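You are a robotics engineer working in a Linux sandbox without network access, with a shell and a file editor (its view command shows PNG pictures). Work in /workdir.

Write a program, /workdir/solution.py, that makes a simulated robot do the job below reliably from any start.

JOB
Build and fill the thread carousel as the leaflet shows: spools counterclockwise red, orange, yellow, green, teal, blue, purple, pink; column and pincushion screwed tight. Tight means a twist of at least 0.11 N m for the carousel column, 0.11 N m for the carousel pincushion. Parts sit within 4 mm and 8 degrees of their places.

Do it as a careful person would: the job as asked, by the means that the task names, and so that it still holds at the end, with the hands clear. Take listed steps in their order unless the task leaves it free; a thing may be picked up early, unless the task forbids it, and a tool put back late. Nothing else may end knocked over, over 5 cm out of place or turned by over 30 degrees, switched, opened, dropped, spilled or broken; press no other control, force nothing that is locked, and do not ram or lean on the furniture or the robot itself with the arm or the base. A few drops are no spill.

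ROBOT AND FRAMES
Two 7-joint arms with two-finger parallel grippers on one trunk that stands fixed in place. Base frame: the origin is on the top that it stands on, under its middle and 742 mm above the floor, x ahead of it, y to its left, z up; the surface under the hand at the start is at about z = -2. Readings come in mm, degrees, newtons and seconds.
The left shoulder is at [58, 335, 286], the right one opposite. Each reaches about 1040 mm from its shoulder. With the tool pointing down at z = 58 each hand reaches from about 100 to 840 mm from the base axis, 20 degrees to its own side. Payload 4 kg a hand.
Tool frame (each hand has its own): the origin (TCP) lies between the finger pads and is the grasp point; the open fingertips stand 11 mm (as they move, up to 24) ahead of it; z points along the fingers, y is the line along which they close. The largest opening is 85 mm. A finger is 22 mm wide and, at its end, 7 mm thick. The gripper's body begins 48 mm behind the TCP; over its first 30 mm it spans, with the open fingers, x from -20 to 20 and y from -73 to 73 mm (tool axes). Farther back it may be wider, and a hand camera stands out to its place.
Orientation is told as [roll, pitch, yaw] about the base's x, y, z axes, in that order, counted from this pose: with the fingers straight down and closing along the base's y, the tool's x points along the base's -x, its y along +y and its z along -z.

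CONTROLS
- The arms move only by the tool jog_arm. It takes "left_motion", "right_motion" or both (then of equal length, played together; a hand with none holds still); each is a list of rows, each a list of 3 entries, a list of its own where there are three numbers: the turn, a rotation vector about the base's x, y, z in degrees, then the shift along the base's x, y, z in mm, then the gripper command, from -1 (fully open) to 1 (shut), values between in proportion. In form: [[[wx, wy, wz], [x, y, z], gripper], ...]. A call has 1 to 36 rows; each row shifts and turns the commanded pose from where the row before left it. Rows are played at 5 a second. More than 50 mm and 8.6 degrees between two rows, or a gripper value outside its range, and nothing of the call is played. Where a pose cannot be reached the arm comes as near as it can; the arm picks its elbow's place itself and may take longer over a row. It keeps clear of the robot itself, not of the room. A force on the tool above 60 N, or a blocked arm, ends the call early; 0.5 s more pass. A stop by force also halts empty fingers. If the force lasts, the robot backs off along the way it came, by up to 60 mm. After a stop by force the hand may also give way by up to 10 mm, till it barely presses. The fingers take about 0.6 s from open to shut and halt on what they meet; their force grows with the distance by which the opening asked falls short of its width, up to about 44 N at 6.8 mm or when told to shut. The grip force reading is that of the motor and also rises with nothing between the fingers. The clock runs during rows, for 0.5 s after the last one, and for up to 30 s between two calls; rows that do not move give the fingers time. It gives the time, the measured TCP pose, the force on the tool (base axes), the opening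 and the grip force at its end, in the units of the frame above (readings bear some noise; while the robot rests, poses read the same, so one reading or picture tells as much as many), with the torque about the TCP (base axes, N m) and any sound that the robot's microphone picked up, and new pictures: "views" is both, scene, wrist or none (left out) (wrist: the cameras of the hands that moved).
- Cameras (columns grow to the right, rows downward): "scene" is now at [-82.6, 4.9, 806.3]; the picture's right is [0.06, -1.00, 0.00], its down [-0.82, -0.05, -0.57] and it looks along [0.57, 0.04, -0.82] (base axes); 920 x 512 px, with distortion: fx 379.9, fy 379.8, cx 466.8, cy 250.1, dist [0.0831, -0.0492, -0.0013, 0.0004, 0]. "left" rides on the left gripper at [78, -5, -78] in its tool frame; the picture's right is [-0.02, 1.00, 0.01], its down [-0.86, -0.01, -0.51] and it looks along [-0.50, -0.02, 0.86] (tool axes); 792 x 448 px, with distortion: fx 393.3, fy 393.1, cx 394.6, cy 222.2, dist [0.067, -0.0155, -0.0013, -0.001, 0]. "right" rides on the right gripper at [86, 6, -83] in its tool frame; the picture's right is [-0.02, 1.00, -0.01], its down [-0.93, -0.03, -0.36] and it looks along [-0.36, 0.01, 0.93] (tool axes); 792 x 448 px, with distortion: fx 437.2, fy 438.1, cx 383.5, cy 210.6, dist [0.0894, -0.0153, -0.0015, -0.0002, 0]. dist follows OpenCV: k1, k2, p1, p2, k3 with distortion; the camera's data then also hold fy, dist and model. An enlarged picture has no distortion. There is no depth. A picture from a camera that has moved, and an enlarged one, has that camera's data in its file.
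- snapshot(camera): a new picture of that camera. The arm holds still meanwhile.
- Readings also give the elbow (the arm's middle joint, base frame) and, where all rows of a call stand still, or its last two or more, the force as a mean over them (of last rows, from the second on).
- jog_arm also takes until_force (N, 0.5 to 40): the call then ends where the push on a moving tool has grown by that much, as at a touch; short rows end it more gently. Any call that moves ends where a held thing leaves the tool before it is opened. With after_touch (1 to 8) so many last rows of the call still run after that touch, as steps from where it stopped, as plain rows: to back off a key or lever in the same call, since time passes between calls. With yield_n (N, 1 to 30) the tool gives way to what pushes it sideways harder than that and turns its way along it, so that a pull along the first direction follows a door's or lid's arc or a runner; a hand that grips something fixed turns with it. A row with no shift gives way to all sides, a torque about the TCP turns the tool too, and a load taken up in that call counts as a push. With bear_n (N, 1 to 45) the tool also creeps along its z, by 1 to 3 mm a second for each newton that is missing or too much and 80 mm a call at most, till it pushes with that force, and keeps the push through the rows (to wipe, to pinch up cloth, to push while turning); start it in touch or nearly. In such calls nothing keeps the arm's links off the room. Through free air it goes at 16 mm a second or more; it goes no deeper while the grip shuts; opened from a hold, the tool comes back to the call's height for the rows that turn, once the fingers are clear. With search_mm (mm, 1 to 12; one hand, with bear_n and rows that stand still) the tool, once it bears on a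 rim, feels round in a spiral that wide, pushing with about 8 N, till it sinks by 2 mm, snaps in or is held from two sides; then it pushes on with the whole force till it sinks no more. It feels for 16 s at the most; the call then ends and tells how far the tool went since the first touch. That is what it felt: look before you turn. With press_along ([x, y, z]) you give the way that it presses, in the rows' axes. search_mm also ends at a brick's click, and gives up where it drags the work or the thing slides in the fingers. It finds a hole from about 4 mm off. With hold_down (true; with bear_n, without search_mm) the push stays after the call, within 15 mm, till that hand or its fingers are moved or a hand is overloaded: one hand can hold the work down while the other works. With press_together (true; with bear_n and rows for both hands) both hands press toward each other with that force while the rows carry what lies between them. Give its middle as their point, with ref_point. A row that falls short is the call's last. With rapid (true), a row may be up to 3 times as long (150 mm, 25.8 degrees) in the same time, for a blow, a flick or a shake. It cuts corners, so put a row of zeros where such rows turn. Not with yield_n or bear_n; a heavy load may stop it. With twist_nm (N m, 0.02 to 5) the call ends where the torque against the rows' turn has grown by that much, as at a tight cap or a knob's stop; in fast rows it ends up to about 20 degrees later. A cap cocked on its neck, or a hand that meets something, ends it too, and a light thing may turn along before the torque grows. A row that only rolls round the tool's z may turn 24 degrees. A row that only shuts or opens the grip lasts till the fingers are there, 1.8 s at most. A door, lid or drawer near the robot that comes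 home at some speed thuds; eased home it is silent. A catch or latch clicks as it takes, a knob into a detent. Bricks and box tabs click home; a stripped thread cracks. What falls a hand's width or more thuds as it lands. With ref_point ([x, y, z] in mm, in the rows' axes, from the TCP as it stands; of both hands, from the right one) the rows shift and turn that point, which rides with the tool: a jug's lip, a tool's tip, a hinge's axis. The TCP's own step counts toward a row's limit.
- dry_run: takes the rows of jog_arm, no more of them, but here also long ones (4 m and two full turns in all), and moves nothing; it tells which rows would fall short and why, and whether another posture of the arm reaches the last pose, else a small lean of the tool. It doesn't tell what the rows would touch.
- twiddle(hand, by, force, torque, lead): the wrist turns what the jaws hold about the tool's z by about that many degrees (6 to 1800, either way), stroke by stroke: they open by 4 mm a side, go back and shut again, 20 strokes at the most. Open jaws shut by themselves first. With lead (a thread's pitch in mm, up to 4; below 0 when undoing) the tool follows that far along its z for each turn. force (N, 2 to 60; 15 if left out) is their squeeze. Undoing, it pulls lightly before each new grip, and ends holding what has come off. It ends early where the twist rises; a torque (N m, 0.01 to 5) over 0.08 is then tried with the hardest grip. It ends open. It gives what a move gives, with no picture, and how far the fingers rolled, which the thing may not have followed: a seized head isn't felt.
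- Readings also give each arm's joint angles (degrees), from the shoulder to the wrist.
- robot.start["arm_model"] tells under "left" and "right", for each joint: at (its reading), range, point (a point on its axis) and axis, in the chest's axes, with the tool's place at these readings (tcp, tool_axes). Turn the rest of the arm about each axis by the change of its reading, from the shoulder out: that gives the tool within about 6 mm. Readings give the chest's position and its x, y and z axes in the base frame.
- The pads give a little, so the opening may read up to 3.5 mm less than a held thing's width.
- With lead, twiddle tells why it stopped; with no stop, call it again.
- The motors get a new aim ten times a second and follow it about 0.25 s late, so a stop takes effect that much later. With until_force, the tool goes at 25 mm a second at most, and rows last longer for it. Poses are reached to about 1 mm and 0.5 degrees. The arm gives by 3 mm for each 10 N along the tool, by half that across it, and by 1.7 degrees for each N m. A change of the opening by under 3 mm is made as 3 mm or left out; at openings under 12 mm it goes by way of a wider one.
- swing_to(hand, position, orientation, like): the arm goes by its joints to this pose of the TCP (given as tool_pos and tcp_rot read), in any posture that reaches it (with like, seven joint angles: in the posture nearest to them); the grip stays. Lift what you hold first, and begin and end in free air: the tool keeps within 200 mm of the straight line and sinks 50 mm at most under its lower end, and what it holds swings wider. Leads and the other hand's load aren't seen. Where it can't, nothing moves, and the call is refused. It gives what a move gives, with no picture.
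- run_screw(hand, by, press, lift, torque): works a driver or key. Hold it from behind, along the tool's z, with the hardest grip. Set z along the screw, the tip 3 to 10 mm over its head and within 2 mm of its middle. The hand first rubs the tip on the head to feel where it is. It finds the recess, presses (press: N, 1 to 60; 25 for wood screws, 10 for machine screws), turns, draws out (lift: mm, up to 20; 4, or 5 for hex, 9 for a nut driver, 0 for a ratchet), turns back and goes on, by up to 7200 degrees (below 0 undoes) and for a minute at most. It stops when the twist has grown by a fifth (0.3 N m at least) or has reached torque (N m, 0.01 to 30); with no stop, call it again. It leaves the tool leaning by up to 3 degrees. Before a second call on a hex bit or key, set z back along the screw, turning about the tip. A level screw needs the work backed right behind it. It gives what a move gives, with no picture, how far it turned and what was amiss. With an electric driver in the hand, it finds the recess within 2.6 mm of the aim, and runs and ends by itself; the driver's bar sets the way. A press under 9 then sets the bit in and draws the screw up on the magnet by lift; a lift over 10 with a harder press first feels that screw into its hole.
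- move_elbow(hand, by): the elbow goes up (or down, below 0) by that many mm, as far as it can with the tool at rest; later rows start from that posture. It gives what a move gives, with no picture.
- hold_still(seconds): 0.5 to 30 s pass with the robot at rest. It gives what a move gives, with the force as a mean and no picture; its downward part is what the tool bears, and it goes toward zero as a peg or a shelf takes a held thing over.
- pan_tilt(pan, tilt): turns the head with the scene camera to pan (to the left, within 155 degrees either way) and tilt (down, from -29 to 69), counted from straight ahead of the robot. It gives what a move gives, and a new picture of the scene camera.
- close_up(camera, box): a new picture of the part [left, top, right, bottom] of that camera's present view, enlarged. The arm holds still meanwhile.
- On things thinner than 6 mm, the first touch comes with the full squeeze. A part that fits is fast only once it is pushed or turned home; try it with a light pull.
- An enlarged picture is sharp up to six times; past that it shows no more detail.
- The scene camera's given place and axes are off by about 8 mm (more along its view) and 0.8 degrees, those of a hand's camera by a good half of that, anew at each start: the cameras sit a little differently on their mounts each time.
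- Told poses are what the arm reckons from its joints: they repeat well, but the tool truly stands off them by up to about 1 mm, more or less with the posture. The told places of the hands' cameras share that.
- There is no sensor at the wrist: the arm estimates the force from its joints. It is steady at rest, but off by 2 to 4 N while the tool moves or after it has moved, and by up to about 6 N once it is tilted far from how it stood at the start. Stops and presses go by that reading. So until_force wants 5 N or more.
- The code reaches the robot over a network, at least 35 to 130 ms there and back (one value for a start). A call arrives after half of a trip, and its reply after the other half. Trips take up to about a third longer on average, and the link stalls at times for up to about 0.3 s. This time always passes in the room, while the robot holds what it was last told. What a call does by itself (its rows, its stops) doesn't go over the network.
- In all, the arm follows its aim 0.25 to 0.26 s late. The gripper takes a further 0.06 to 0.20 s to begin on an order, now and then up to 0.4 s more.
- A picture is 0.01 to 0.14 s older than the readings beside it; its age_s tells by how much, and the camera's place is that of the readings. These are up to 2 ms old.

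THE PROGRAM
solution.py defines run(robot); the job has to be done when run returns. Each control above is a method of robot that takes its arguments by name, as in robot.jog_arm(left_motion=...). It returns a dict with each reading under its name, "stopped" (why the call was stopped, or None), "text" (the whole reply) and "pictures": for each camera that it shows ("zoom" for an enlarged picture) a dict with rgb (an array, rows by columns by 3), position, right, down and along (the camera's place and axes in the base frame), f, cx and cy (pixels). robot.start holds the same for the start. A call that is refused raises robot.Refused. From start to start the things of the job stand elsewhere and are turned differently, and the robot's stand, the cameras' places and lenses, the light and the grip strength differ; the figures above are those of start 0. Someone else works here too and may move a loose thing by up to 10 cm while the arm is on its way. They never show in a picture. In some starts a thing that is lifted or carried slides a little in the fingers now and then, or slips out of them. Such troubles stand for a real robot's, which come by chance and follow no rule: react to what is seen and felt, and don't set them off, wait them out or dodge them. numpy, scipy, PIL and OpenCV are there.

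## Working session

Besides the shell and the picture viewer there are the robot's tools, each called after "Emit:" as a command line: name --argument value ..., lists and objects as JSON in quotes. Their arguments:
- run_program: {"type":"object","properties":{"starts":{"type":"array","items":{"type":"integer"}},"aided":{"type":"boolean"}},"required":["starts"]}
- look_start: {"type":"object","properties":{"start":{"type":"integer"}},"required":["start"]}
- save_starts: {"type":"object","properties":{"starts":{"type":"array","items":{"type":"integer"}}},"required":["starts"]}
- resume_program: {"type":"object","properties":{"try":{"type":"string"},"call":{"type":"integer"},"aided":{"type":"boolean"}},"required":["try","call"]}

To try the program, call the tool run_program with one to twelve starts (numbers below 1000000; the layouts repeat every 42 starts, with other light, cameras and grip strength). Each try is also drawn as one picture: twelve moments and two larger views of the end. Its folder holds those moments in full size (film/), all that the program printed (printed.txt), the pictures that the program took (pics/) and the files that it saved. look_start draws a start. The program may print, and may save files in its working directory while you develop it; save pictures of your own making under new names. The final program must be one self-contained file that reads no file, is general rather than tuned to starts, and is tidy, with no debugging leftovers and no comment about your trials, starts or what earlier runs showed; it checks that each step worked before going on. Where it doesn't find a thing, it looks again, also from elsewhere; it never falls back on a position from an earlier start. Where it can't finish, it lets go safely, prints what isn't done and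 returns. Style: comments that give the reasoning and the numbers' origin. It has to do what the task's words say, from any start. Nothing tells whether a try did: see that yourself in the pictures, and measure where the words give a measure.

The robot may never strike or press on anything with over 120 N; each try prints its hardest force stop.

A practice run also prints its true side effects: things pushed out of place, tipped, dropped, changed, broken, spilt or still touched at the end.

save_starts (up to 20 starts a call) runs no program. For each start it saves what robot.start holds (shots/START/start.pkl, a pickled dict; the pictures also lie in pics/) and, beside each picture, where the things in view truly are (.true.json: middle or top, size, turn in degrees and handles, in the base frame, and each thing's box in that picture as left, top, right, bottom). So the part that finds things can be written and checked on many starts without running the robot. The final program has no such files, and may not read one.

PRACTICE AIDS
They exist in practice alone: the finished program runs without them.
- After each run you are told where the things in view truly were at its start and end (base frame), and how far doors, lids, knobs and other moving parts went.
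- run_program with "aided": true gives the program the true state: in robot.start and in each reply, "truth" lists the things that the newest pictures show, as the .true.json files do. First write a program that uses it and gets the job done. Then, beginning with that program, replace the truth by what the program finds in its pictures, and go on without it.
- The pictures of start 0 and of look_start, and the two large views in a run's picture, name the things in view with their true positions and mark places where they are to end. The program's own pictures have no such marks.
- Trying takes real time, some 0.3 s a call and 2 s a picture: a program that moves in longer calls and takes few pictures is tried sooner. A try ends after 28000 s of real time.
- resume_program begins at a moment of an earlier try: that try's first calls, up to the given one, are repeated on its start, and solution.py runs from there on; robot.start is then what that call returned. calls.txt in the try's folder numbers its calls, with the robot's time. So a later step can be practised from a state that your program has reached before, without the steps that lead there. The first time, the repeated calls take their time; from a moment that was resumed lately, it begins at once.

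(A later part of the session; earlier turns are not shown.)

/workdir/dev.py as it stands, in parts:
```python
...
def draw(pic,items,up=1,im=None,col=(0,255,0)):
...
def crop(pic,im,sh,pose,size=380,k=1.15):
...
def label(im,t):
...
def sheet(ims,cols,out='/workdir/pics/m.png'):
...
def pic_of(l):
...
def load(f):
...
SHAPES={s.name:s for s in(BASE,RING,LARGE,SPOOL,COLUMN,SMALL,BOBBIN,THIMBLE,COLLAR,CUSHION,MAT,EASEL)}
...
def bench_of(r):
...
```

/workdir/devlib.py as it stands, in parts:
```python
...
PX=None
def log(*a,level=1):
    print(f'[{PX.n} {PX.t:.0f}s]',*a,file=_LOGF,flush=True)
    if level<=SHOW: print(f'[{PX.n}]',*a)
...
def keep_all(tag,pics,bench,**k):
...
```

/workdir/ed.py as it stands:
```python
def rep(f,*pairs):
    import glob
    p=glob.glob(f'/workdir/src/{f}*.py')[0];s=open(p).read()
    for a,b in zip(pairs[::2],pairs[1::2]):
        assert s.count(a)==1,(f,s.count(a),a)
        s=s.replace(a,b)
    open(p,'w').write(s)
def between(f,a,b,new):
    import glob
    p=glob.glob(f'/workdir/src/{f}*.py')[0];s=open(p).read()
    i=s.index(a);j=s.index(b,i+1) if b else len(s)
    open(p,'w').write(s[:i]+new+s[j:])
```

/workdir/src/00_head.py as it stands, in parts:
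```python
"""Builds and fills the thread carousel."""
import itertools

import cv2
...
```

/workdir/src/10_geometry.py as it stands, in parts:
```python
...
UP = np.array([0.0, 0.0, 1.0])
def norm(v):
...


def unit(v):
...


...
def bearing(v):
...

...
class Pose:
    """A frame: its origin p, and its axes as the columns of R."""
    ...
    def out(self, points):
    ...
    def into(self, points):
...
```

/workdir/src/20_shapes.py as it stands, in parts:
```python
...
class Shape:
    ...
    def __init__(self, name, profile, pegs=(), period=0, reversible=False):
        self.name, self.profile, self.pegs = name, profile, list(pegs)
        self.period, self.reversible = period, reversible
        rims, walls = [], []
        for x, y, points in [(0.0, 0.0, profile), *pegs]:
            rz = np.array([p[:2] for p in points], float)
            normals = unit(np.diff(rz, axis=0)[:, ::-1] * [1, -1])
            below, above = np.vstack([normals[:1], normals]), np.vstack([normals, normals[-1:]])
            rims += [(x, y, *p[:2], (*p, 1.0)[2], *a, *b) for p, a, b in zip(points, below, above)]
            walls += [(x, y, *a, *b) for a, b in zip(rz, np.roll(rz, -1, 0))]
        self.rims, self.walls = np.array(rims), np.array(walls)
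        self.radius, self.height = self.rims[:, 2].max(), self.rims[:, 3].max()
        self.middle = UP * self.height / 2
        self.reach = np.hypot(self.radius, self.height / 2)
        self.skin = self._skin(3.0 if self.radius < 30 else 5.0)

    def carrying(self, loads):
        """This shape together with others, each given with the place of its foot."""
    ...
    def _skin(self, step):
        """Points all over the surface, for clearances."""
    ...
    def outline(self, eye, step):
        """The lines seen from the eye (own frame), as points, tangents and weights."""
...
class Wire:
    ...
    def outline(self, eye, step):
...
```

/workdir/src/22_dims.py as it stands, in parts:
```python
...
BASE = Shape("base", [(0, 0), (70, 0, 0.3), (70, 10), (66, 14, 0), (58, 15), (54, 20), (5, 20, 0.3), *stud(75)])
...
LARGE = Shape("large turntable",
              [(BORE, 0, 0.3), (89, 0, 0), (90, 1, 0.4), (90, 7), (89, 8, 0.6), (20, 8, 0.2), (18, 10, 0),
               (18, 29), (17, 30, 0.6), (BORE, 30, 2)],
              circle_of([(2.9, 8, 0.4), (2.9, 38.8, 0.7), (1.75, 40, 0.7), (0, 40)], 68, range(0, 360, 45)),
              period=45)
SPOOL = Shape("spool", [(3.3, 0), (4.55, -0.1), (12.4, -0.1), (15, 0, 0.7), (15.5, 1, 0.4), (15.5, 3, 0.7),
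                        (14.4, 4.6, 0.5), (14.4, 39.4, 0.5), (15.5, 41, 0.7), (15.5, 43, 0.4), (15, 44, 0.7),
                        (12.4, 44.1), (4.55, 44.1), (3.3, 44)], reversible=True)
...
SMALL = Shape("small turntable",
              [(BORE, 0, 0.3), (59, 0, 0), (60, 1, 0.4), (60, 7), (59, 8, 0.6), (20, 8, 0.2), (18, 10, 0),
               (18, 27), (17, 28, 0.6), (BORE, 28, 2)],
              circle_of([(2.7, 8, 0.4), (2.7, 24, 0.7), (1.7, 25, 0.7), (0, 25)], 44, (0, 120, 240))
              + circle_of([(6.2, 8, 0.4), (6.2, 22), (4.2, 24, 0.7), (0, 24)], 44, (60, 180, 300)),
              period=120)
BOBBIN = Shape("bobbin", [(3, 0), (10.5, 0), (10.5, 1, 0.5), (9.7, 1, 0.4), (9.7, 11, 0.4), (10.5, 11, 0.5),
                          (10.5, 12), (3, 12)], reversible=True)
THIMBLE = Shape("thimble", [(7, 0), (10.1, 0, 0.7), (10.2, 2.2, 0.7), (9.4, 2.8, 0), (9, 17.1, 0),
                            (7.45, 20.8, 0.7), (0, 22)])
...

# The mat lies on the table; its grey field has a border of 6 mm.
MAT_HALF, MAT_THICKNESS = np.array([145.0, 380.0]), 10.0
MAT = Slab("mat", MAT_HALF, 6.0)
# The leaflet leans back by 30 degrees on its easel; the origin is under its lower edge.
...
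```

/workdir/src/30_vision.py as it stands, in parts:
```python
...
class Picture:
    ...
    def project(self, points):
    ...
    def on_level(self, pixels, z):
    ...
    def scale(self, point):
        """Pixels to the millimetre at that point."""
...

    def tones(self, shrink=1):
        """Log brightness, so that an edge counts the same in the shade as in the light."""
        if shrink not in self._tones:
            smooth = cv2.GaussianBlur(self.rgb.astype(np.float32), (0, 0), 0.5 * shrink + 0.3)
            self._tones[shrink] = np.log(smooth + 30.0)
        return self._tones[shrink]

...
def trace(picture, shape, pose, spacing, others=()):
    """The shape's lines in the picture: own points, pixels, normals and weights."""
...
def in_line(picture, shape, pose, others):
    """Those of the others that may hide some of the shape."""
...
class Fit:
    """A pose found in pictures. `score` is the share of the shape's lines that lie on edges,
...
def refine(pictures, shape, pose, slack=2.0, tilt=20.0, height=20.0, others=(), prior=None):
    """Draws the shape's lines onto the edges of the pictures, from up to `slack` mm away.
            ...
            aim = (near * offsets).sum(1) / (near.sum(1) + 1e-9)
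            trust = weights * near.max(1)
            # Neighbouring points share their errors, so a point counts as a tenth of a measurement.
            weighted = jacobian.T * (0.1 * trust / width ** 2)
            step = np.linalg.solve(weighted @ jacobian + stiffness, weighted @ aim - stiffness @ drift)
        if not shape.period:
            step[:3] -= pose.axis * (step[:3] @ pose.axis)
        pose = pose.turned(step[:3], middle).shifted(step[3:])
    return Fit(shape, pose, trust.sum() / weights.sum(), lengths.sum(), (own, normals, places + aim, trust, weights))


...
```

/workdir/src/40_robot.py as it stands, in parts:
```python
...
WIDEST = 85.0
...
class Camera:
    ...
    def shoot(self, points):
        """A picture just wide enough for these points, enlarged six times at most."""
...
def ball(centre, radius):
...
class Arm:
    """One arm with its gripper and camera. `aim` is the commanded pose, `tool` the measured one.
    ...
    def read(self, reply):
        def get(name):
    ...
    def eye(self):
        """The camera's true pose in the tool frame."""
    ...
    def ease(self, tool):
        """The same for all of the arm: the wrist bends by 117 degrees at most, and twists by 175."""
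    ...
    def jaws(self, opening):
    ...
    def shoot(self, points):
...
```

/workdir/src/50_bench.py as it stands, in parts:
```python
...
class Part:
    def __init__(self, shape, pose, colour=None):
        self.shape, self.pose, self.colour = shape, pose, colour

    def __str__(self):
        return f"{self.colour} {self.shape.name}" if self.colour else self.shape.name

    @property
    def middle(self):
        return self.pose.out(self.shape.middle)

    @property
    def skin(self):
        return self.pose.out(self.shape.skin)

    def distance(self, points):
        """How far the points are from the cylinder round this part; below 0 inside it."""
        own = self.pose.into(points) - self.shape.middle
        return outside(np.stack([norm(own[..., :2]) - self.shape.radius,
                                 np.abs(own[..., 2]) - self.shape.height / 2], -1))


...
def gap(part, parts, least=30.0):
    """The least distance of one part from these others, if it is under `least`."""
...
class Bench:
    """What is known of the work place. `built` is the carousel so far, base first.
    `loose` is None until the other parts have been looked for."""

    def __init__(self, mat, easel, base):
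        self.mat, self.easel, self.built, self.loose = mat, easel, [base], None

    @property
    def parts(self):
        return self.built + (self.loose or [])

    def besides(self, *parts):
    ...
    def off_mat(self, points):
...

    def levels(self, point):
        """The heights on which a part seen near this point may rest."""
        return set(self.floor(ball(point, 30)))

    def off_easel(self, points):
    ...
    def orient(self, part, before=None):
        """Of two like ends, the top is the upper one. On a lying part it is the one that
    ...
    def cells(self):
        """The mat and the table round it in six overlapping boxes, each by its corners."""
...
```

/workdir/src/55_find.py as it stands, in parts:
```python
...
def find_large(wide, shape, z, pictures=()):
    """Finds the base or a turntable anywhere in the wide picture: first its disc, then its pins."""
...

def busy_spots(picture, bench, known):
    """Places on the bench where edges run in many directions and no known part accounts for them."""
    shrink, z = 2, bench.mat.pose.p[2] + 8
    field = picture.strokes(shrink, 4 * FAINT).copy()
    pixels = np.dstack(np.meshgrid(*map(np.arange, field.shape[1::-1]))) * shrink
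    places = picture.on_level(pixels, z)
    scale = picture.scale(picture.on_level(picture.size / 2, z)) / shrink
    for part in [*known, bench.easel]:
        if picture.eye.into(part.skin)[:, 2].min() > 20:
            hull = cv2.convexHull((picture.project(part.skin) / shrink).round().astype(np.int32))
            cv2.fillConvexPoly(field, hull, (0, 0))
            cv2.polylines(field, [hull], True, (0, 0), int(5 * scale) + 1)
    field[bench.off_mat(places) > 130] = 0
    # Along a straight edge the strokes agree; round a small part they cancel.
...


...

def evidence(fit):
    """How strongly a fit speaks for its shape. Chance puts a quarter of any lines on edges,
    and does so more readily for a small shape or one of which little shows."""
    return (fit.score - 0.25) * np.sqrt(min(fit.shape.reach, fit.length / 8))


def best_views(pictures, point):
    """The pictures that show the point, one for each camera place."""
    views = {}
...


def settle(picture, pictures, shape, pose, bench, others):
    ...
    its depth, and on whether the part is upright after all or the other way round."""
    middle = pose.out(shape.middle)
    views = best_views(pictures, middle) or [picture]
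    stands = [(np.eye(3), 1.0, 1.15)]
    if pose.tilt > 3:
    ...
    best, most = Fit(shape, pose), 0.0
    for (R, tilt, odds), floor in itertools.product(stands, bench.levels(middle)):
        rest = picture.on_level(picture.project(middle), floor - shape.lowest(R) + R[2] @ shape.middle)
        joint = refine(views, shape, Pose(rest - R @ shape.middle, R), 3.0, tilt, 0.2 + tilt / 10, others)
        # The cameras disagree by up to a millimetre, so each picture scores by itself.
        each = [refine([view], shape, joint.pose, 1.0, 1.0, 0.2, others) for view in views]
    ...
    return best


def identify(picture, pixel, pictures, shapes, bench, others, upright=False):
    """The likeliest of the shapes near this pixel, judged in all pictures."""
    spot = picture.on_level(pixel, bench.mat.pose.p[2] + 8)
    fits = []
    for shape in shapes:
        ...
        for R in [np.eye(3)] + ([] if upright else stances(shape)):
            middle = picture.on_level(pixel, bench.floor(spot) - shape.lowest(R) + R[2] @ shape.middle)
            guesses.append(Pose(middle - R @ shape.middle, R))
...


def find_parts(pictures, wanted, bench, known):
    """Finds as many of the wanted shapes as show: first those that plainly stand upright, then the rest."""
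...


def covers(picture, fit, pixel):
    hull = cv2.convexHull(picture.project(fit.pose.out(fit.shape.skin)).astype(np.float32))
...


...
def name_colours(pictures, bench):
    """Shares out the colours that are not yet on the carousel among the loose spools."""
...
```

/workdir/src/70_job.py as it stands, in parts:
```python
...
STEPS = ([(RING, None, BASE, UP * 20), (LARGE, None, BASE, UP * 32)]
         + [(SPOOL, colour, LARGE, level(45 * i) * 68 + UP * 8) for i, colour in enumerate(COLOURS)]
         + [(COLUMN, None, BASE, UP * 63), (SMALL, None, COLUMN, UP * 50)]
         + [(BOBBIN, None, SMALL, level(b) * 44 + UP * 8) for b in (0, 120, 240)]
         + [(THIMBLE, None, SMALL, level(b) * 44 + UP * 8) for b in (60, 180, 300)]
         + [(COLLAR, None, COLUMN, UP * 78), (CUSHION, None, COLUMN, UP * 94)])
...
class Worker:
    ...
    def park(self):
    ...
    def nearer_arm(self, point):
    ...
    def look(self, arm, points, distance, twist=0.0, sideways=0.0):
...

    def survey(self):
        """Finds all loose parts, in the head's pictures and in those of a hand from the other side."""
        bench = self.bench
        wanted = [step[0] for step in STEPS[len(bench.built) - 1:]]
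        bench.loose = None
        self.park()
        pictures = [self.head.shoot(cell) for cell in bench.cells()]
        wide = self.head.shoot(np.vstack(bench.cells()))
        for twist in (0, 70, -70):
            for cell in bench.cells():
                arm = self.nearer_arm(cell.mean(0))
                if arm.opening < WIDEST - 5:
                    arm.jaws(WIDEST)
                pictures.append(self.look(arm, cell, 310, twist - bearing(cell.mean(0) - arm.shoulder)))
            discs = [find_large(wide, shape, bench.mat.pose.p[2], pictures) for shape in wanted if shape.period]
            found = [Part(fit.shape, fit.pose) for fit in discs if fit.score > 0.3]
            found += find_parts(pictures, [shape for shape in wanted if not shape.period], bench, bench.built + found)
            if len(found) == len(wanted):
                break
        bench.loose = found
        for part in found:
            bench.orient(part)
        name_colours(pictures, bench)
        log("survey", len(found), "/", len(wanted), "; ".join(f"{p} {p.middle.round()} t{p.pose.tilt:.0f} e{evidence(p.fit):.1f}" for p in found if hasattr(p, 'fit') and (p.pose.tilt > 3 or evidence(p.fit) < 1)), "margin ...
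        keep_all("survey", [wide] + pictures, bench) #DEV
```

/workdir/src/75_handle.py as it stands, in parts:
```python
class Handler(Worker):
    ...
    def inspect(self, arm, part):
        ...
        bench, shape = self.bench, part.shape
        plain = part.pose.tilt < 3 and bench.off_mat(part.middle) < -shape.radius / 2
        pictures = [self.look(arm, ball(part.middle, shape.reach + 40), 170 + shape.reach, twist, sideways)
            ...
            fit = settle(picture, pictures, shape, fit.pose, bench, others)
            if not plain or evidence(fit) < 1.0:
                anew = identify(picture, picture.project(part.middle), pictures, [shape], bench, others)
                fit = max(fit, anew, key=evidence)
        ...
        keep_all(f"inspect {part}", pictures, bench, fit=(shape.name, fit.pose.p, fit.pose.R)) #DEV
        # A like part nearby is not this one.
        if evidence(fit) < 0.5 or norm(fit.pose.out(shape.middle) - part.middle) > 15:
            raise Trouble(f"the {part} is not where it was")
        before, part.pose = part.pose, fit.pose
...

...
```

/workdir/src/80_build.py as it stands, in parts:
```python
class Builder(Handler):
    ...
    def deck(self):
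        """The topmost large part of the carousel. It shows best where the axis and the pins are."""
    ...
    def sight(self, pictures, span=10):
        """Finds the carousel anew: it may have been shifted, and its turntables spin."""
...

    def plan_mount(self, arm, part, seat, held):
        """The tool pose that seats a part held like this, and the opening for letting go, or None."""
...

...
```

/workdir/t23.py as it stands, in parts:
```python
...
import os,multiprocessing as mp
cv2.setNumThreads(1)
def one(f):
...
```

View /workdir/pics/m.png

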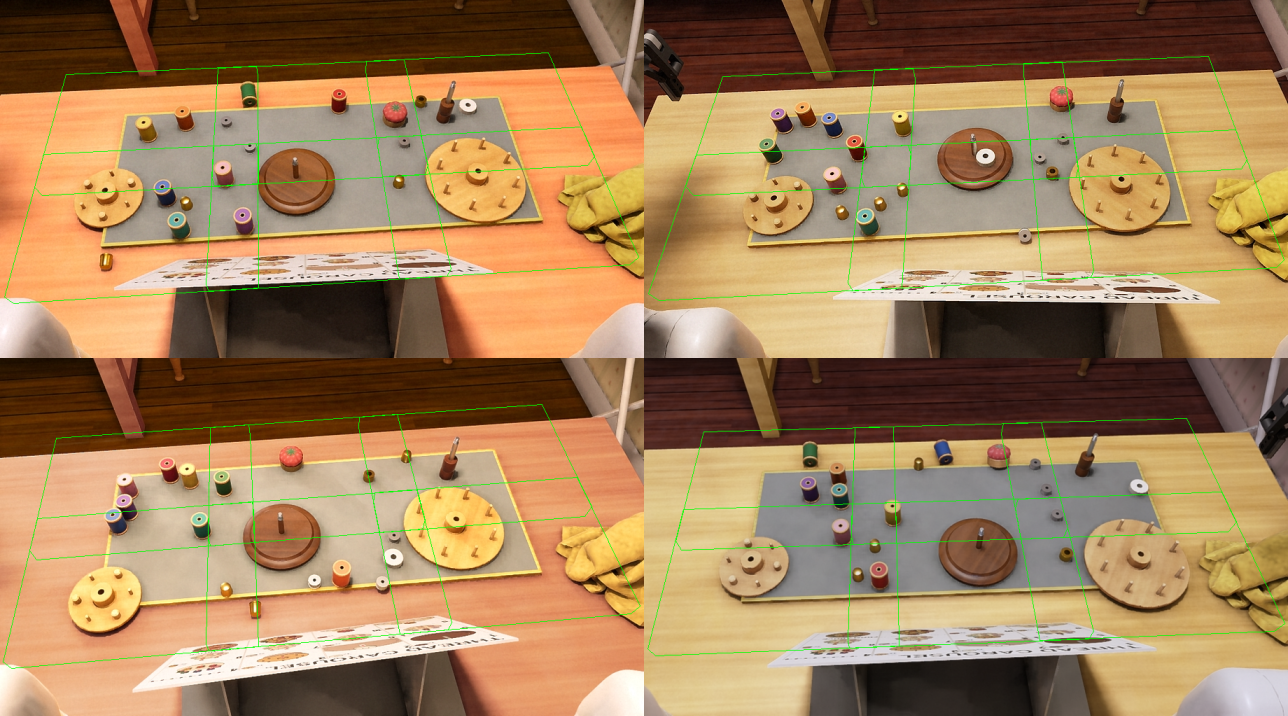

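```bash
cd /workdir; cat > e2.py <<'EOF'
from ed import *
rep('00','import itertools\n','import copy\nimport itertools\n')
rep('30','''    return Fit(shape, pose, trust.sum() / weights.sum(), lengths.sum(), (own, normals, places + aim, trust, weights))
''','''    # Matches count as far as they run in all directions: a table's edge alone fits one side of anything.
    score = 2 * np.sqrt(abs(np.linalg.det((normals.T * trust) @ normals))) / weights.sum()
    return Fit(shape, pose, score, lengths.sum(), (own, normals, places + aim, trust, weights))
''','''    def tones(self, shrink=1):''','''    def without(self, parts):
        """A copy in which the lines of these parts are not to be used, so that only what else is there counts."""
        rest = copy.copy(self)
        rest.covered, rest._strokes = self.covered.copy(), {}
        for part in parts:
            if self.eye.into(part.middle)[2] > part.shape.reach:
                others = [other for other in in_line(self, part.shape, part.pose, parts) if other is not part]
                for pixel in trace(self, part.shape, part.pose, 2.0, others)[1].round().astype(int).tolist():
                    cv2.circle(rest.covered, pixel, int(1.5 + 0.8 * self.scale(part.middle)), 1, -1)
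        return rest

    def tones(self, shrink=1):''')
rep('50','''    `loose` is None until the other parts have been looked for."""
''','''    `loose` is None until the other parts have been looked for. `missed` lists
    parts that seemed to be there but did not stand a close look."""
''','''        self.mat, self.easel, self.built, self.loose = mat, easel, [base], None
''','''        self.mat, self.easel, self.built, self.loose, self.missed = mat, easel, [base], None, []
''','''    def levels(self, point):
        """The heights on which a part seen near this point may rest."""
        return set(self.floor(ball(point, 30)))
''','''    def raised(self, part):
        """Whether the part lies on another one."""
        return part.lowest > self.mat.pose.p[2] + 5

    def levels(self, part):
        """The heights on which a part that was seen about here may rest."""
        return [part.lowest] if self.raised(part) else set(self.floor(ball(part.middle, 30)))
''','''    def distance(self, points):''','''    @property
    def lowest(self):
        return self.pose.p[2] + self.shape.lowest(self.pose.R)

    def distance(self, points):''')
rep('55','''def busy_spots(picture, bench, known):
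    """Places on the bench where edges run in many directions and no known part accounts for them."""
''','''def busy_spots(picture, bench, known):
    """Places on the bench, other than on the known parts, where edges run in many directions."""
''','''itertools.product(stands, bench.levels(middle)):''','''itertools.product(stands, bench.levels(part)):''',
'''    middle = pose.out(shape.middle)
    views = best_views(pictures, middle) or [picture]
''','''    part = Part(shape, pose)
    views = best_views(pictures, part.middle) or [picture]
''','''picture.project(middle), floor - shape.lowest(R) + R[2] @ shape.middle)
        joint = refine(views, shape, Pose(rest - R @ shape.middle, R), 3.0, tilt, 0.2 + tilt / 10, others)
''','''picture.project(part.middle), floor - shape.lowest(R) + R[2] @ shape.middle)
        height = 3.0 if bench.raised(part) else 0.2 + tilt / 10
        joint = refine(views, shape, Pose(rest - R @ shape.middle, R), 3.0, tilt, height, others)
''','''def identify(picture, pixel, pictures, shapes, bench, others, upright=False):
    """The likeliest of the shapes near this pixel, judged in all pictures."""
    spot = picture.on_level(pixel, bench.mat.pose.p[2] + 8)
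''','''def identify(picture, pixel, floor, pictures, shapes, bench, others, upright=False):
    """The likeliest of the shapes near this pixel and on about this floor, judged in all pictures."""
''','''bench.floor(spot) - shape.lowest(R)''','''floor - shape.lowest(R)''')
between('55','def find_parts(','def covers(','''def floors_at(picture, pixel, bench, shelves):
    """The heights on which something seen at this pixel may lie: the bench's, and those of the `shelves`."""
    floors = {round(bench.floor(picture.on_level(pixel, bench.mat.pose.p[2] + 8)), 1)}
    for part in shelves:
        top = part.pose.out(UP * TOPS[part.shape])
        if norm(picture.on_level(pixel, top[2] + 8) - top) < part.shape.radius + 5:
            floors.add(round(top[2]))
    return floors


def find_parts(pictures, wanted, bench, known):
    """Finds as many of the wanted shapes as show: first those that plainly stand upright,
    then the rest, and last the faint ones and those that have fallen onto the known parts."""
    wanted, found = list(wanted), []
    for upright, needed, shelves in ((True, 1.2, []), (False, 0.8, []), (False, 0.5, known)):
        if not wanted:
            break
        shelves, others, fits = [part for part in shelves if part.shape in TOPS], known + found, []
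        views = [picture.without(known) for picture in pictures] if shelves else pictures
        spots = [spot for view in views for spot in busy_spots(view, bench, set(others) - set(shelves))]
        for _, view, pixel in sorted(spots, key=lambda spot: -spot[0]):
            if not any(evidence(fit) > 1.2 and covers(view, fit, pixel) for fit in fits):
                fits += [identify(view, pixel, floor, views, dict.fromkeys(wanted), bench, others + [bench.mat], upright)
                         for floor in floors_at(view, pixel, bench, shelves)]
        for fit in sorted(fits, key=evidence, reverse=True):
            part = Part(fit.shape, fit.pose)
            part.fit=fit #DEV
            refuted = [other for other in bench.missed if other.shape is fit.shape]
            if fit.shape in wanted and evidence(fit) > needed and gap(part, known + found + refuted) > -2:
                wanted.remove(fit.shape)
                found.append(part)
        DEBUG and log(upright,needed,len(spots),len(fits),len(found),['%s %.2f %s'%(f.shape.name[:4],evidence(f),f.pose.p.round()) for f in fits if evidence(f)>.3 and gap(Part(f.shape,f.pose), known+found) > -2]) #DEV
    return found


''')
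rep('00','def log(','DEBUG = False #DEV\ndef log(')
rep('22','''

# The mat lies''','''# The heights of the faces that are wide enough for a fallen part to stay on.
TOPS = {BASE: 20, LARGE: 8, SPOOL: 44, SMALL: 8}

# The mat lies''')
rep('75','''anew = identify(picture, picture.project(part.middle), pictures, [shape], bench, others)''','''anew = identify(picture, picture.project(part.middle), part.lowest, pictures, [shape], bench, others)''',
'''plain = part.pose.tilt < 3 and bench.off_mat(part.middle) < -shape.radius / 2''','''plain = part.pose.tilt < 3 and bench.off_mat(part.middle) < -shape.radius / 2 and not bench.raised(part)''',
'''        # A like part nearby is not this one.
        if evidence(fit) < 0.5 or norm(fit.pose.out(shape.middle) - part.middle) > 15:
''','''        # A like part nearby is not this one. In the hand's shadow a faint fit will do, if it is on the spot.
        moved = norm(fit.pose.out(shape.middle) - part.middle)
        if moved > 15 or evidence(fit) < (0.15 if moved < 2.5 else 0.5):
            bench.missed.append(part)
''')
EOF
python3 e2.py; sed -n 25,40p src/22_dims.py; sed -i 's/^cv2.setNumThreads(1)/cv2.setNumThreads(1);DEBUG=os.environ.get("DBG")/' t23.py; export OMP_NUM_THREADS=1 OPENBLAS_NUM_THREADS=1; DBG=1 timeout 570 python3 t23.py sv_b 023_start3_139 '023_start15_*' '023_start18_*'
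```

```text
                            (7.45, 20.8, 0.7), (0, 22)])
COLLAR = Shape("collar", [(BORE, 0), (10, 0, 0.7), (11, 1), (11, 15), (10, 16, 0.7), (BORE, 16)], reversible=True)
CUSHION = Shape("pincushion", [(4, 0), (21.2, 0, 0.3), (22.2, 1), (22.2, 15, 0.7), (21.2, 16, 0.5), (19, 16, 0),
                               (23.9, 22.5, 0), (22.4, 29, 0), (16.8, 34, 0), (9, 36.2, 0), (0, 36.2)])
# The heights of the faces that are wide enough for a fallen part to stay on.
TOPS = {BASE: 20, LARGE: 8, SPOOL: 44, SMALL: 8}

# The mat lies on the table; its grey field has a border of 6 mm.
MAT_HALF, MAT_THICKNESS = np.array([145.0, 380.0]), 10.0
MAT = Slab("mat", MAT_HALF, 6.0)
# The leaflet leans back by 30 degrees on its easel; the origin is under its lower edge.
EASEL_HALF, EASEL_HEIGHT = 212.0, 266.0
EASEL = Wire("easel", [(0, 212, 4), (-152, 212, 266), (-152, -212, 266), (0, -212, 4), (0, 212, 4)],
             [(-80, 212, 3), (-192, 212, 3), (-192, -212, 3), (-80, -212, 3)])
023_start15_275 12 / 12 30s thimb[275. 362.   2.] t89 e0.83 dt161 do160 v2 bobbi[381.  23.  91.] t0 e0.68 dt238 do239 v2
023_start15_505 4 / 4 10s thimb[275. 362.   2.] t89 e0.83 dt263 do263 v2
023_start15_58 18 / 18 52s thimb[383. 244.  13.] t0 e1.12 dt1 do347 v3 thimb[275. 363.   1.] t88 e0.77 dt161 do430 v2 bobbi[508. 143.   8.] t0 e0.67 dt1 do0 v3 bobbi[ 525. -149.    8.] t0 e0.50 dt1 do0 v3
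023_start18_473 4 / 4 21s thimb[677.  10.   5.] t0 e0.53 dt2 do256 v2
023_start18_571 3 / 3 16s thimb[677.  11.   5.] t0 e0.57 dt2 do281 v2
023_start18_58 18 / 18 41s thimb[626.   2.  15.] t0 e1.02 dt0 do210 v3
023_start3_139 18 / 18 75s beari[489.  59.  33.] t0 e1.91 dt1 do99 v3 bobbi[ 213. -170.    3.] t5 e0.76 dt206 do206 v1
True 1.2 51 44 1 ['coll 1.01 [ 626. -190.    2.]', 'coll 1.01 [ 626. -190.    2.]', 'coll 1.01 [ 626. -190.    2.]', 'coll 1.01 [ 626. -190.    2.]', 'coll 1.01 [ 626. -190.    2.]']
False 0.8 43 43 4 []
True 1.2 136 83 11 ['coll 1.05 [ 626. -190.    2.]', 'coll 1.05 [ 626. -190.    2.]', 'coll 1.05 [ 626. -190.    2.]', 'bobb 0.49 [ 525. -149.    2.]', 'bobb 0.65 [508. 143.   2.]', 'bobb 0.64 [508. 143.   2.]', 'bobb 0.87 [569. 195.   2.]', 'bobb 0.49 [ 525. -149.    2.]', 'bobb 0.50 [ 525. -149.    2.]', 'bobb 0.64 [508. 143.   2.]', 'bobb 0.67 [508. 143.   2.]', 'bobb 0.86 [569. 195.   2.]', 'bobb 0.50 [ 525. -149.    2.]', 'bobb 0.66 [508. 143.   2.]', 'bobb 0.49 [ 525. -149.    2.]', 'bobb 0.49 [ 525. -149.    2.]', 'bobb 0.86 [569. 195.   2.]', 'bobb 0.49 [ 525. -149.    2.]', 'bobb 0.65 [508. 143.   2.]', 'bobb 0.88 [569. 195.   2.]', 'bobb 0.65 [508. 143.   2.]']
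False 0.8 78 69 14 ['thim 0.77 [286. 364.   1.]', 'thim 0.77 [286. 364.   1.]', 'bobb 0.49 [ 525. -149.    2.]', 'bobb 0.65 [508. 143.   2.]', 'bobb 0.65 [508. 143.   2.]', 'bobb 0.49 [ 525. -149.    2.]', 'bobb 0.50 [ 525. -149.    2.]', 'bobb 0.49 [ 525. -149.    2.]', 'bobb 0.66 [508. 143.   2.]', 'bobb 0.67 [508. 143.   2.]', 'bobb 0.50 [ 525. -149.    2.]', 'bobb 0.66 [508. 143.   2.]', 'bobb 0.49 [ 525. -149.    2.]', 'bobb 0.49 [ 525. -149.    2.]', 'bobb 0.50 [ 525. -149.    2.]', 'bobb 0.66 [508. 143.   2.]', 'bobb 0.65 [508. 143.   2.]']
False 0.5 107 149 18 []
True 1.2 141 89 9 ['thim 1.02 [626.   2.   4.]', 'coll 1.15 [ 415. -260.    4.]', 'coll 1.15 [ 415. -260.    4.]', 'coll 1.15 [ 415. -260.    4.]', 'pinc 1.12 [ 638. -159.    4.]', 'bobb 0.90 [ 630. -232.    4.]', 'coll 1.14 [ 415. -260.    4.]', 'coll 1.15 [ 415. -260.    4.]', 'bobb 0.84 [ 565. -246.    4.]', 'thim 1.02 [626.   2.   4.]', 'pinc 1.11 [ 638. -159.    4.]', 'bobb 0.77 [ 503. -257.    4.]', 'pinc 1.12 [ 638. -159.    4.]', 'bobb 0.90 [ 630. -232.    4.]', 'thim 1.02 [626.   2.   4.]', 'bobb 0.89 [ 630. -232.    4.]', 'bobb 0.84 [ 565. -246.    4.]', 'bobb 0.56 [ 503. -256.    4.]', 'bobb 0.90 [ 630. -232.    4.]', 'bobb 0.58 [ 503. -256.    4.]', 'bobb 0.83 [ 565. -246.    4.]', 'bobb 0.57 [ 503. -256.    4.]', 'bobb 0.56 [ 503. -256.    4.]', 'bobb 0.58 [ 503. -256.    4.]', 'bobb 0.84 [ 565. -246.    4.]', 'bobb 0.58 [ 503. -256.    4.]']
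False 0.8 82 61 17 ['bobb 0.77 [ 503. -257.    4.]', 'bobb 0.72 [ 616. -336.   -6.]', 'bobb 0.56 [ 503. -256.    4.]', 'bobb 0.77 [ 503. -257.    4.]', 'bobb 0.77 [ 503. -257.    4.]', 'bobb 0.77 [ 503. -257.    4.]', 'bobb 0.77 [ 503. -257.    4.]', 'bobb 0.58 [ 503. -256.    4.]']
False 0.5 78 111 18 ['bobb 0.72 [ 616. -336.   -6.]']
True 1.2 101 69 5 ['thim 1.17 [ 434. -132.    2.]', 'coll 1.05 [ 626. -190.    2.]', 'thim 1.17 [ 434. -132.    2.]', 'thim 1.17 [ 434. -132.    2.]', 'thim 1.17 [ 434. -132.    2.]', 'coll 1.04 [ 626. -190.    2.]', 'thim 1.17 [ 434. -132.    2.]', 'coll 1.05 [ 626. -190.    2.]', 'bobb 0.53 [ 525. -149.    2.]', 'bobb 0.87 [569. 195.   2.]', 'bobb 0.98 [458. 245.   2.]', 'bobb 0.98 [458. 245.   2.]', 'bobb 0.98 [458. 245.   2.]', 'bobb 0.52 [ 525. -149.    2.]', 'bobb 0.52 [ 525. -149.    2.]', 'bobb 0.98 [458. 245.   2.]', 'bobb 0.52 [ 525. -149.    2.]', 'bobb 0.52 [ 525. -149.    2.]', 'bobb 0.87 [569. 195.   2.]', 'bobb 0.54 [ 525. -149.    2.]', 'bobb 0.86 [569. 195.   2.]', 'bobb 0.52 [ 525. -149.    2.]', 'bobb 0.98 [458. 245.   2.]', 'bobb 0.87 [569. 195.   2.]']
False 0.8 67 67 11 ['bobb 0.53 [ 525. -149.    2.]', 'bobb 0.52 [ 525. -149.    2.]', 'bobb 0.52 [ 525. -149.    2.]', 'bobb 0.52 [ 525. -149.    2.]', 'bobb 0.52 [ 525. -149.    2.]', 'bobb 0.52 [ 525. -149.    2.]', 'bobb 0.54 [ 525. -149.    2.]', 'bobb 0.52 [ 525. -149.    2.]']
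False 0.5 75 121 12 ['bobb 0.53 [ 525. -149.    2.]', 'bobb 0.52 [ 525. -149.    2.]', 'bobb 0.52 [ 525. -149.    2.]', 'bobb 0.52 [ 525. -149.    2.]', 'bobb 0.52 [ 525. -149.    2.]', 'bobb 0.52 [ 525. -149.    2.]', 'bobb 0.54 [ 525. -149.    2.]', 'bobb 0.52 [ 525. -149.    2.]']
True 1.2 57 53 1 ['coll 1.05 [ 415. -260.    4.]', 'coll 1.05 [ 415. -260.    4.]', 'thim 0.53 [677.  10.  -6.]', 'coll 1.05 [ 415. -260.    4.]', 'coll 1.05 [ 415. -260.    4.]', 'thim 0.52 [677.  10.  -6.]', 'thim 0.52 [677.  10.  -6.]', 'pinc 1.16 [ 638. -159.    4.]']
False 0.8 52 43 3 ['thim 0.53 [677.  10.  -6.]', 'thim 0.52 [677.  10.  -6.]', 'thim 0.53 [677.  10.  -6.]']
False 0.5 70 131 4 ['thim 0.48 [ 482. -114.   52.]']
True 1.2 51 46 1 ['coll 1.06 [ 415. -260.    4.]', 'coll 1.06 [ 415. -260.    4.]', 'thim 0.54 [677.  11.  -6.]', 'coll 1.06 [ 415. -260.    4.]', 'coll 1.06 [ 415. -260.    4.]', 'thim 0.54 [677.  11.  -6.]', 'thim 0.53 [677.  11.  -6.]']
False 0.8 43 43 2 ['thim 0.54 [677.  11.  -6.]', 'thim 0.55 [677.  11.  -6.]', 'thim 0.57 [677.  11.  -6.]', 'thim 0.36 [722. 298.   4.]']
False 0.5 70 133 3 ['thim 0.30 [ 471. -125.   55.]', 'thim 0.36 [722. 298.   4.]']
True 1.2 291 138 14 ['bobb 0.86 [548. -85.   6.]', 'bobb 0.85 [502. -41.   6.]', 'bobb 0.84 [502. -41.   6.]', 'bobb 0.86 [548. -85.   6.]', 'bobb 0.85 [502. -41.   6.]', 'bobb 0.86 [548. -85.   6.]', 'bobb 0.85 [502. -41.   6.]', 'bobb 0.76 [ 213. -171.   -3.]', 'bobb 0.85 [502. -41.   6.]', 'bobb 0.85 [502. -41.   6.]', 'bobb 0.85 [502. -41.   6.]', 'bobb 0.84 [502. -41.   6.]', 'bobb 0.84 [502. -41.   6.]', 'bobb 0.84 [502. -41.   6.]', 'bobb 0.86 [548. -85.   6.]', 'bobb 0.86 [548. -85.   6.]', 'bobb 0.85 [548. -85.   6.]', 'bobb 0.86 [548. -85.   6.]', 'bobb 0.86 [548. -85.   6.]', 'bobb 0.86 [548. -85.   6.]']
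False 0.8 132 132 16 ['bobb 0.69 [349. -11.   4.]', 'bobb 0.69 [349. -11.   4.]', 'bobb 0.76 [ 213. -171.   -3.]', 'bobb 0.68 [349. -11.   4.]']
False 0.5 216 295 18 ['bobb 0.69 [349. -11.   4.]', 'bobb 0.69 [349. -11.   4.]', 'bobb 0.68 [349. -11.   4.]']
bearing ring 3 [1.55 1.55 1.56 1.57]
spool 27 [1.24 1.33 1.71 1.78]
column 4 [1.37 1.43 1.64 1.75]
bobbin 12 [0.5  0.59 0.74 0.85]
thimble 17 [0.53 0.56 0.83 1.12]
collar 7 [1.01 1.02 1.05 1.05]
pincushion 7 [1.22 1.22 1.22 1.35]
```

```bash
cd /workdir; cat > t26.py <<'EOF'
# scores and lengths of real parts and of ghosts
exec(open('dev.py').read())
import os,multiprocessing as mp
cv2.setNumThreads(1)
EXTRA={'023_start15':[(THIMBLE,(275,362,2)),(THIMBLE,(383,244,13))],'023_start18':[(THIMBLE,(677,10,5)),(THIMBLE,(626,2,15))]}
def one(f):
    r=pickle.load(open(f,'rb'));b=bench_of(r);P=[pic_of(l) for l in r['pics'][1:]];name=os.path.basename(f)[:-4]
    wanted=[s[0] for s in STEPS[len(b.built)-1:] if not s[0].period]
    known=b.built+[p for p in b.loose if p.shape.period]
    found=find_parts(P,wanted,b,known)
    def real(p):
        key=p.shape.name.split()[-1]
        c=[x['centre'] for x in r['truth'] if key in x['name']]+[q.middle for q in b.loose if q.shape is p.shape and not(q.shape is THIMBLE and q.middle[0]>700 and q.middle[1]>250)]+[m for s,m in EXTRA.get(name.rsplit('_',1)[0],[]) if s is p.shape]
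        return min([norm(np.array(m)-p.middle) for m in c],default=99)<12
    out=[(name,p.shape.name,p.pose.p,p.pose.R,p.fit.score,p.fit.length,len(best_views(P,p.middle)),real(p),b.raised(p)) for p in found]
    found=[p for p in found if real(p)]
    shelves=[p for p in known if p.shape in TOPS];others=known+found
    V=[p.without(known) for p in P]
    for _,v,px in [s for v in V for s in busy_spots(v,b,set(others)-set(shelves))]:
        for fl in floors_at(v,px,b,shelves):
            for sh in (BOBBIN,THIMBLE):
                fit=identify(v,px,fl,V,[sh],b,others+[b.mat]);p=Part(sh,fit.pose)
                if fit.score>.2 and gap(p,others)>-2: out.append((name,sh.name,p.pose.p,p.pose.R,fit.score,fit.length,len(best_views(P,p.middle)),real(p),b.raised(p)))
    return out
if __name__=='__main__':
    fs=sorted(glob.glob('data/surveys/02*.pkl'));res=[]
    with mp.Pool(2) as pool:
        for out in pool.imap_unordered(one,fs):
            res+=out;pickle.dump(res,open('data/ghosts.pkl','wb'));print(out[0][0],len(out),flush=True)
EOF
export OMP_NUM_THREADS=1 OPENBLAS_NUM_THREADS=1; timeout 2400 python3 t26.py | wc -l
```

```text
Still running in the background as job /tmp/bash_jobs.1000/e535c5fb3b41 (pid 6216).
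```

```bash
cd /workdir; cat > t27.py <<'EOF'
exec(open('dev.py').read())
D=pickle.load(open('data/ghosts.pkl','rb'))
ims=[]
for sh in (BOBBIN,THIMBLE):
    im=np.full((500,600,3),255,np.uint8)
    for y in np.arange(0,1,.1): cv2.line(im,(0,int(500-500*y)),(600,int(500-500*y)),(220,220,220));cv2.putText(im,'%.1f'%y,(0,int(500-500*y)),0,.4,(0,0,0))
    for x in range(0,60,10): cv2.line(im,(x*12,0),(x*12,500),(220,220,220));cv2.putText(im,str(x),(x*12,490),0,.4,(0,0,0))
    for d in D:
        if d[1]==sh.name: cv2.circle(im,(int(d[5]/sh.reach*12),int(500-500*d[4])),2,((0,160,0) if d[3][2,2]>.99 else (0,200,200)) if d[7] else (0,0,255) if d[8] else (255,0,0),-1)
    ims.append(im)
cr=[];seen=[]
for d in sorted([d for d in D if not d[7] and d[5]/SHAPES[d[1]].reach>6],key=lambda d:-(d[4]-2*SHAPES[d[1]].reach/d[5])):
    if any(s[0].rsplit('_',1)[0]==d[0].rsplit('_',1)[0] and norm(s[2]-d[2])<15 for s in seen): continue
    seen.append(d)
    r=pickle.load(open(f'data/surveys/{d[0]}.pkl','rb'));P=[pic_of(l) for l in r['pics'][1:]];sh=SHAPES[d[1]];po=Pose(d[2],d[3])
    v=best_views(P,po.out(sh.middle))
    if v: cr.append(label(crop(v[0],draw(v[0],[(sh,po)],4),sh,po,150,2.2),f'{d[0][4:]}\n{d[1]} {d[4]:.2f} {d[5]/sh.reach:.0f} v{len(v)}'))
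    if len(cr)==16: break
sheet(cr,8);sheet([np.hstack(ims),cv2.imread('pics/m.png')[...,::-1]],1);cv2.imwrite('pics/m.png',cv2.imread('pics/m.png')[:800])
EOF
python3 t27.py
```

```text
(no output)
```

View /workdir/pics/m.png

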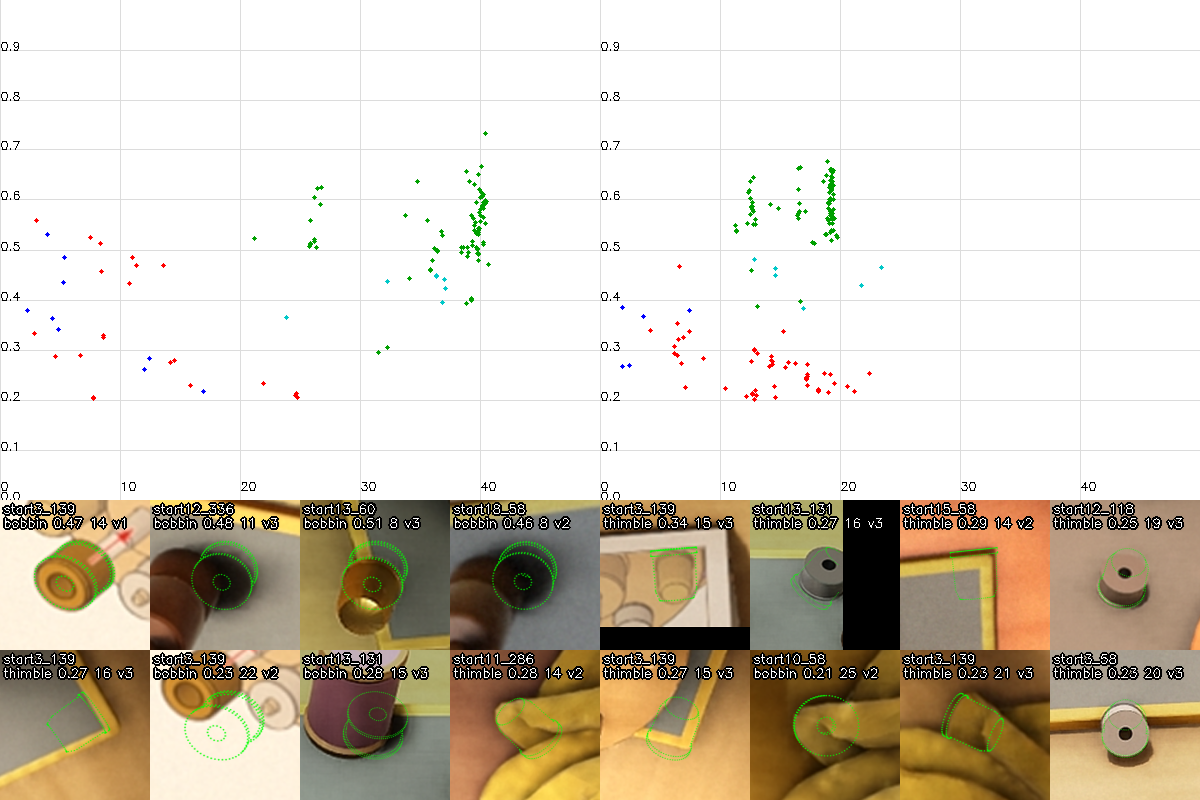

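```bash
cd /workdir; cat > e3.py <<'EOF'
from ed import *
rep('20','''        self.skin = self._skin(3.0 if self.radius < 30 else 5.0)
''','''        self.skin = self._skin(3.0 if self.radius < 30 else 5.0)
        self.line_length = 2.0 * self.outline(np.array([200.0, 0.0, 400.0]), 2.0)[2].sum()
''')
between('55','def evidence(','def best_views','''def evidence(fit):
    """How strongly a fit speaks for its shape. Chance puts a good share of any lines on edges,
    the more so the smaller the shape and the fewer the whole views of it."""
    views = fit.length / fit.shape.line_length + 1e-3
    return (fit.score - 0.15) * np.sqrt(fit.shape.reach) - 0.85 / views


''')
rep('55','''        if picture.eye.into(part.skin)[:, 2].min() > 20:
            hull = cv2.convexHull((picture.project(part.skin) / shrink).round().astype(np.int32))
''','''        ahead = part.skin[picture.eye.into(part.skin)[:, 2] > 20]
        if len(ahead):
            hull = cv2.convexHull((picture.project(ahead) / shrink).round().astype(np.int32))
''','(False, 0.5, known)','(False, 0.35, known)')
rep('75','''if not plain or evidence(fit) < 1.0:''','''if not plain or evidence(fit) < 0.6:''',
'''if moved > 15 or evidence(fit) < (0.15 if moved < 2.5 else 0.5):''','''if not (moved < 15 and evidence(fit) > 0.2 or moved < 2.5 and fit.score > 0.28):''')
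# move the knowledge of the carousel to the Worker
import glob
p=glob.glob('/workdir/src/80*')[0];s=open(p).read()
i=s.index('    @property\n    def deck');j=s.index('    def plan_mount')
block=s[i:j];open(p,'w').write(s[:i]+s[j:])
rep('70','    def survey(self):',block+'    def survey(self):')
between('70','    def survey(self):',None,'''    def survey(self):
        """Finds all loose parts, in the head's pictures and in those of a hand from the other side."""
        bench = self.bench
        wanted = [step[0] for step in STEPS[len(bench.built) - 1:]]
        bench.loose = None
        self.park()
        pictures = [self.head.shoot(cell) for cell in bench.cells()]
        wide = self.head.shoot(np.vstack(bench.cells()))
        for twist in (0, 70, -70):
            for cell in bench.cells():
                arm = self.nearer_arm(cell.mean(0))
                if arm.opening < WIDEST - 5:
                    arm.jaws(WIDEST)
                pictures.append(self.look(arm, cell, 310, twist - bearing(cell.mean(0) - arm.shoulder)))
            # What has fallen may lie on the carousel or under its rim.
            around = ball(self.deck.pose.p * [1, 1, 0.6], 125)
            pictures += [self.look(self.nearer_arm(around[0]), around, 290, twist / 2 + side, sideways)
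                         for side, sideways in ((-90, -0.2), (90, 0.2))]
            self.sight(pictures[-2:])
            discs = [find_large(wide, shape, bench.mat.pose.p[2], pictures) for shape in wanted if shape.period]
            found = [Part(fit.shape, fit.pose) for fit in discs if fit.score > 0.3]
            found += find_parts(pictures, [shape for shape in wanted if not shape.period], bench, bench.built + found)
            if len(found) == len(wanted):
                break
        else:
            # Perhaps it was a close look that erred.
            bench.missed.clear()
        bench.loose = found
        for part in found:
            bench.orient(part)
        name_colours(pictures, bench)
        log("survey", len(found), "/", len(wanted), len(pictures), "; ".join(f"{p} {p.middle.round()} t{p.pose.tilt:.0f} e{evidence(p.fit):.1f}" for p in found if hasattr(p, 'fit') and (p.pose.tilt > 3 or evidence(p.fit) < .8 or bench.raised(p))), "margin", min([(round(p.margin), p.colour) for p in found if p.colour], default=0)) #DEV
        keep_all("survey", [wide] + pictures, bench) #DEV

''')
EOF
python3 e3.py; cat > t28.py <<'EOF'
exec(open('dev.py').read())
print({n:round(s.line_length/s.reach,1) for n,s in SHAPES.items() if hasattr(s,'line_length')})
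class R: start=pickle.load(open('shots/0/start.pkl','rb'))
for side in('left','right'):
  a=Arm(R,side);pt=np.array([480,0,40.])
  for tw,sw in ((-90,-.2),(-90,.2),(90,.2),(90,-.2),(0,0)):
    out=unit((pt-a.shoulder)*[1,1,0]);t=a.view(pt,290,tw,unit(UP+sw*np.cross(UP,out)));print(side,tw,sw,(t@a.eye).p-pt,a.ease(t))
EOF
python3 t28.py
```

```text
{'base': np.float64(17.0), 'bearing ring': np.float64(14.1), 'large turntable': np.float64(18.4), 'spool': np.float64(14.3), 'column': np.float64(5.9), 'small turntable': np.float64(21.3), 'bobbin': np.float64(13.9), 'thimble': np.float64(7.1), 'collar': np.float64(14.4), 'pincushion': np.float64(6.8)}
left -90 -0.2 [-123.98 -147.05  217.04] 3.6381672268704026
left -90 0.2 [-62.88 -70.09 274.29] 2.5185488712103625
left 90 0.2 [123.98 147.05 217.04] 3.5921810143526756
left 90 -0.2 [ 62.88  70.09 274.29] 2.544002902081508
left 0 0 [110.79 -95.19 250.53] 2.9181306317165445
right -90 -0.2 [  98.24 -121.09  244.51] 3.4161510565864237
right -90 0.2 [ 32.16 -38.16 285.67] 2.3434289674470765
right 90 0.2 [-98.24 121.09 244.51] 3.4357150025151824
right 90 -0.2 [-32.16  38.16 285.67] 2.326905996056323
right 0 0 [ 81.22  66.47 270.34] 3.727218781625966
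```

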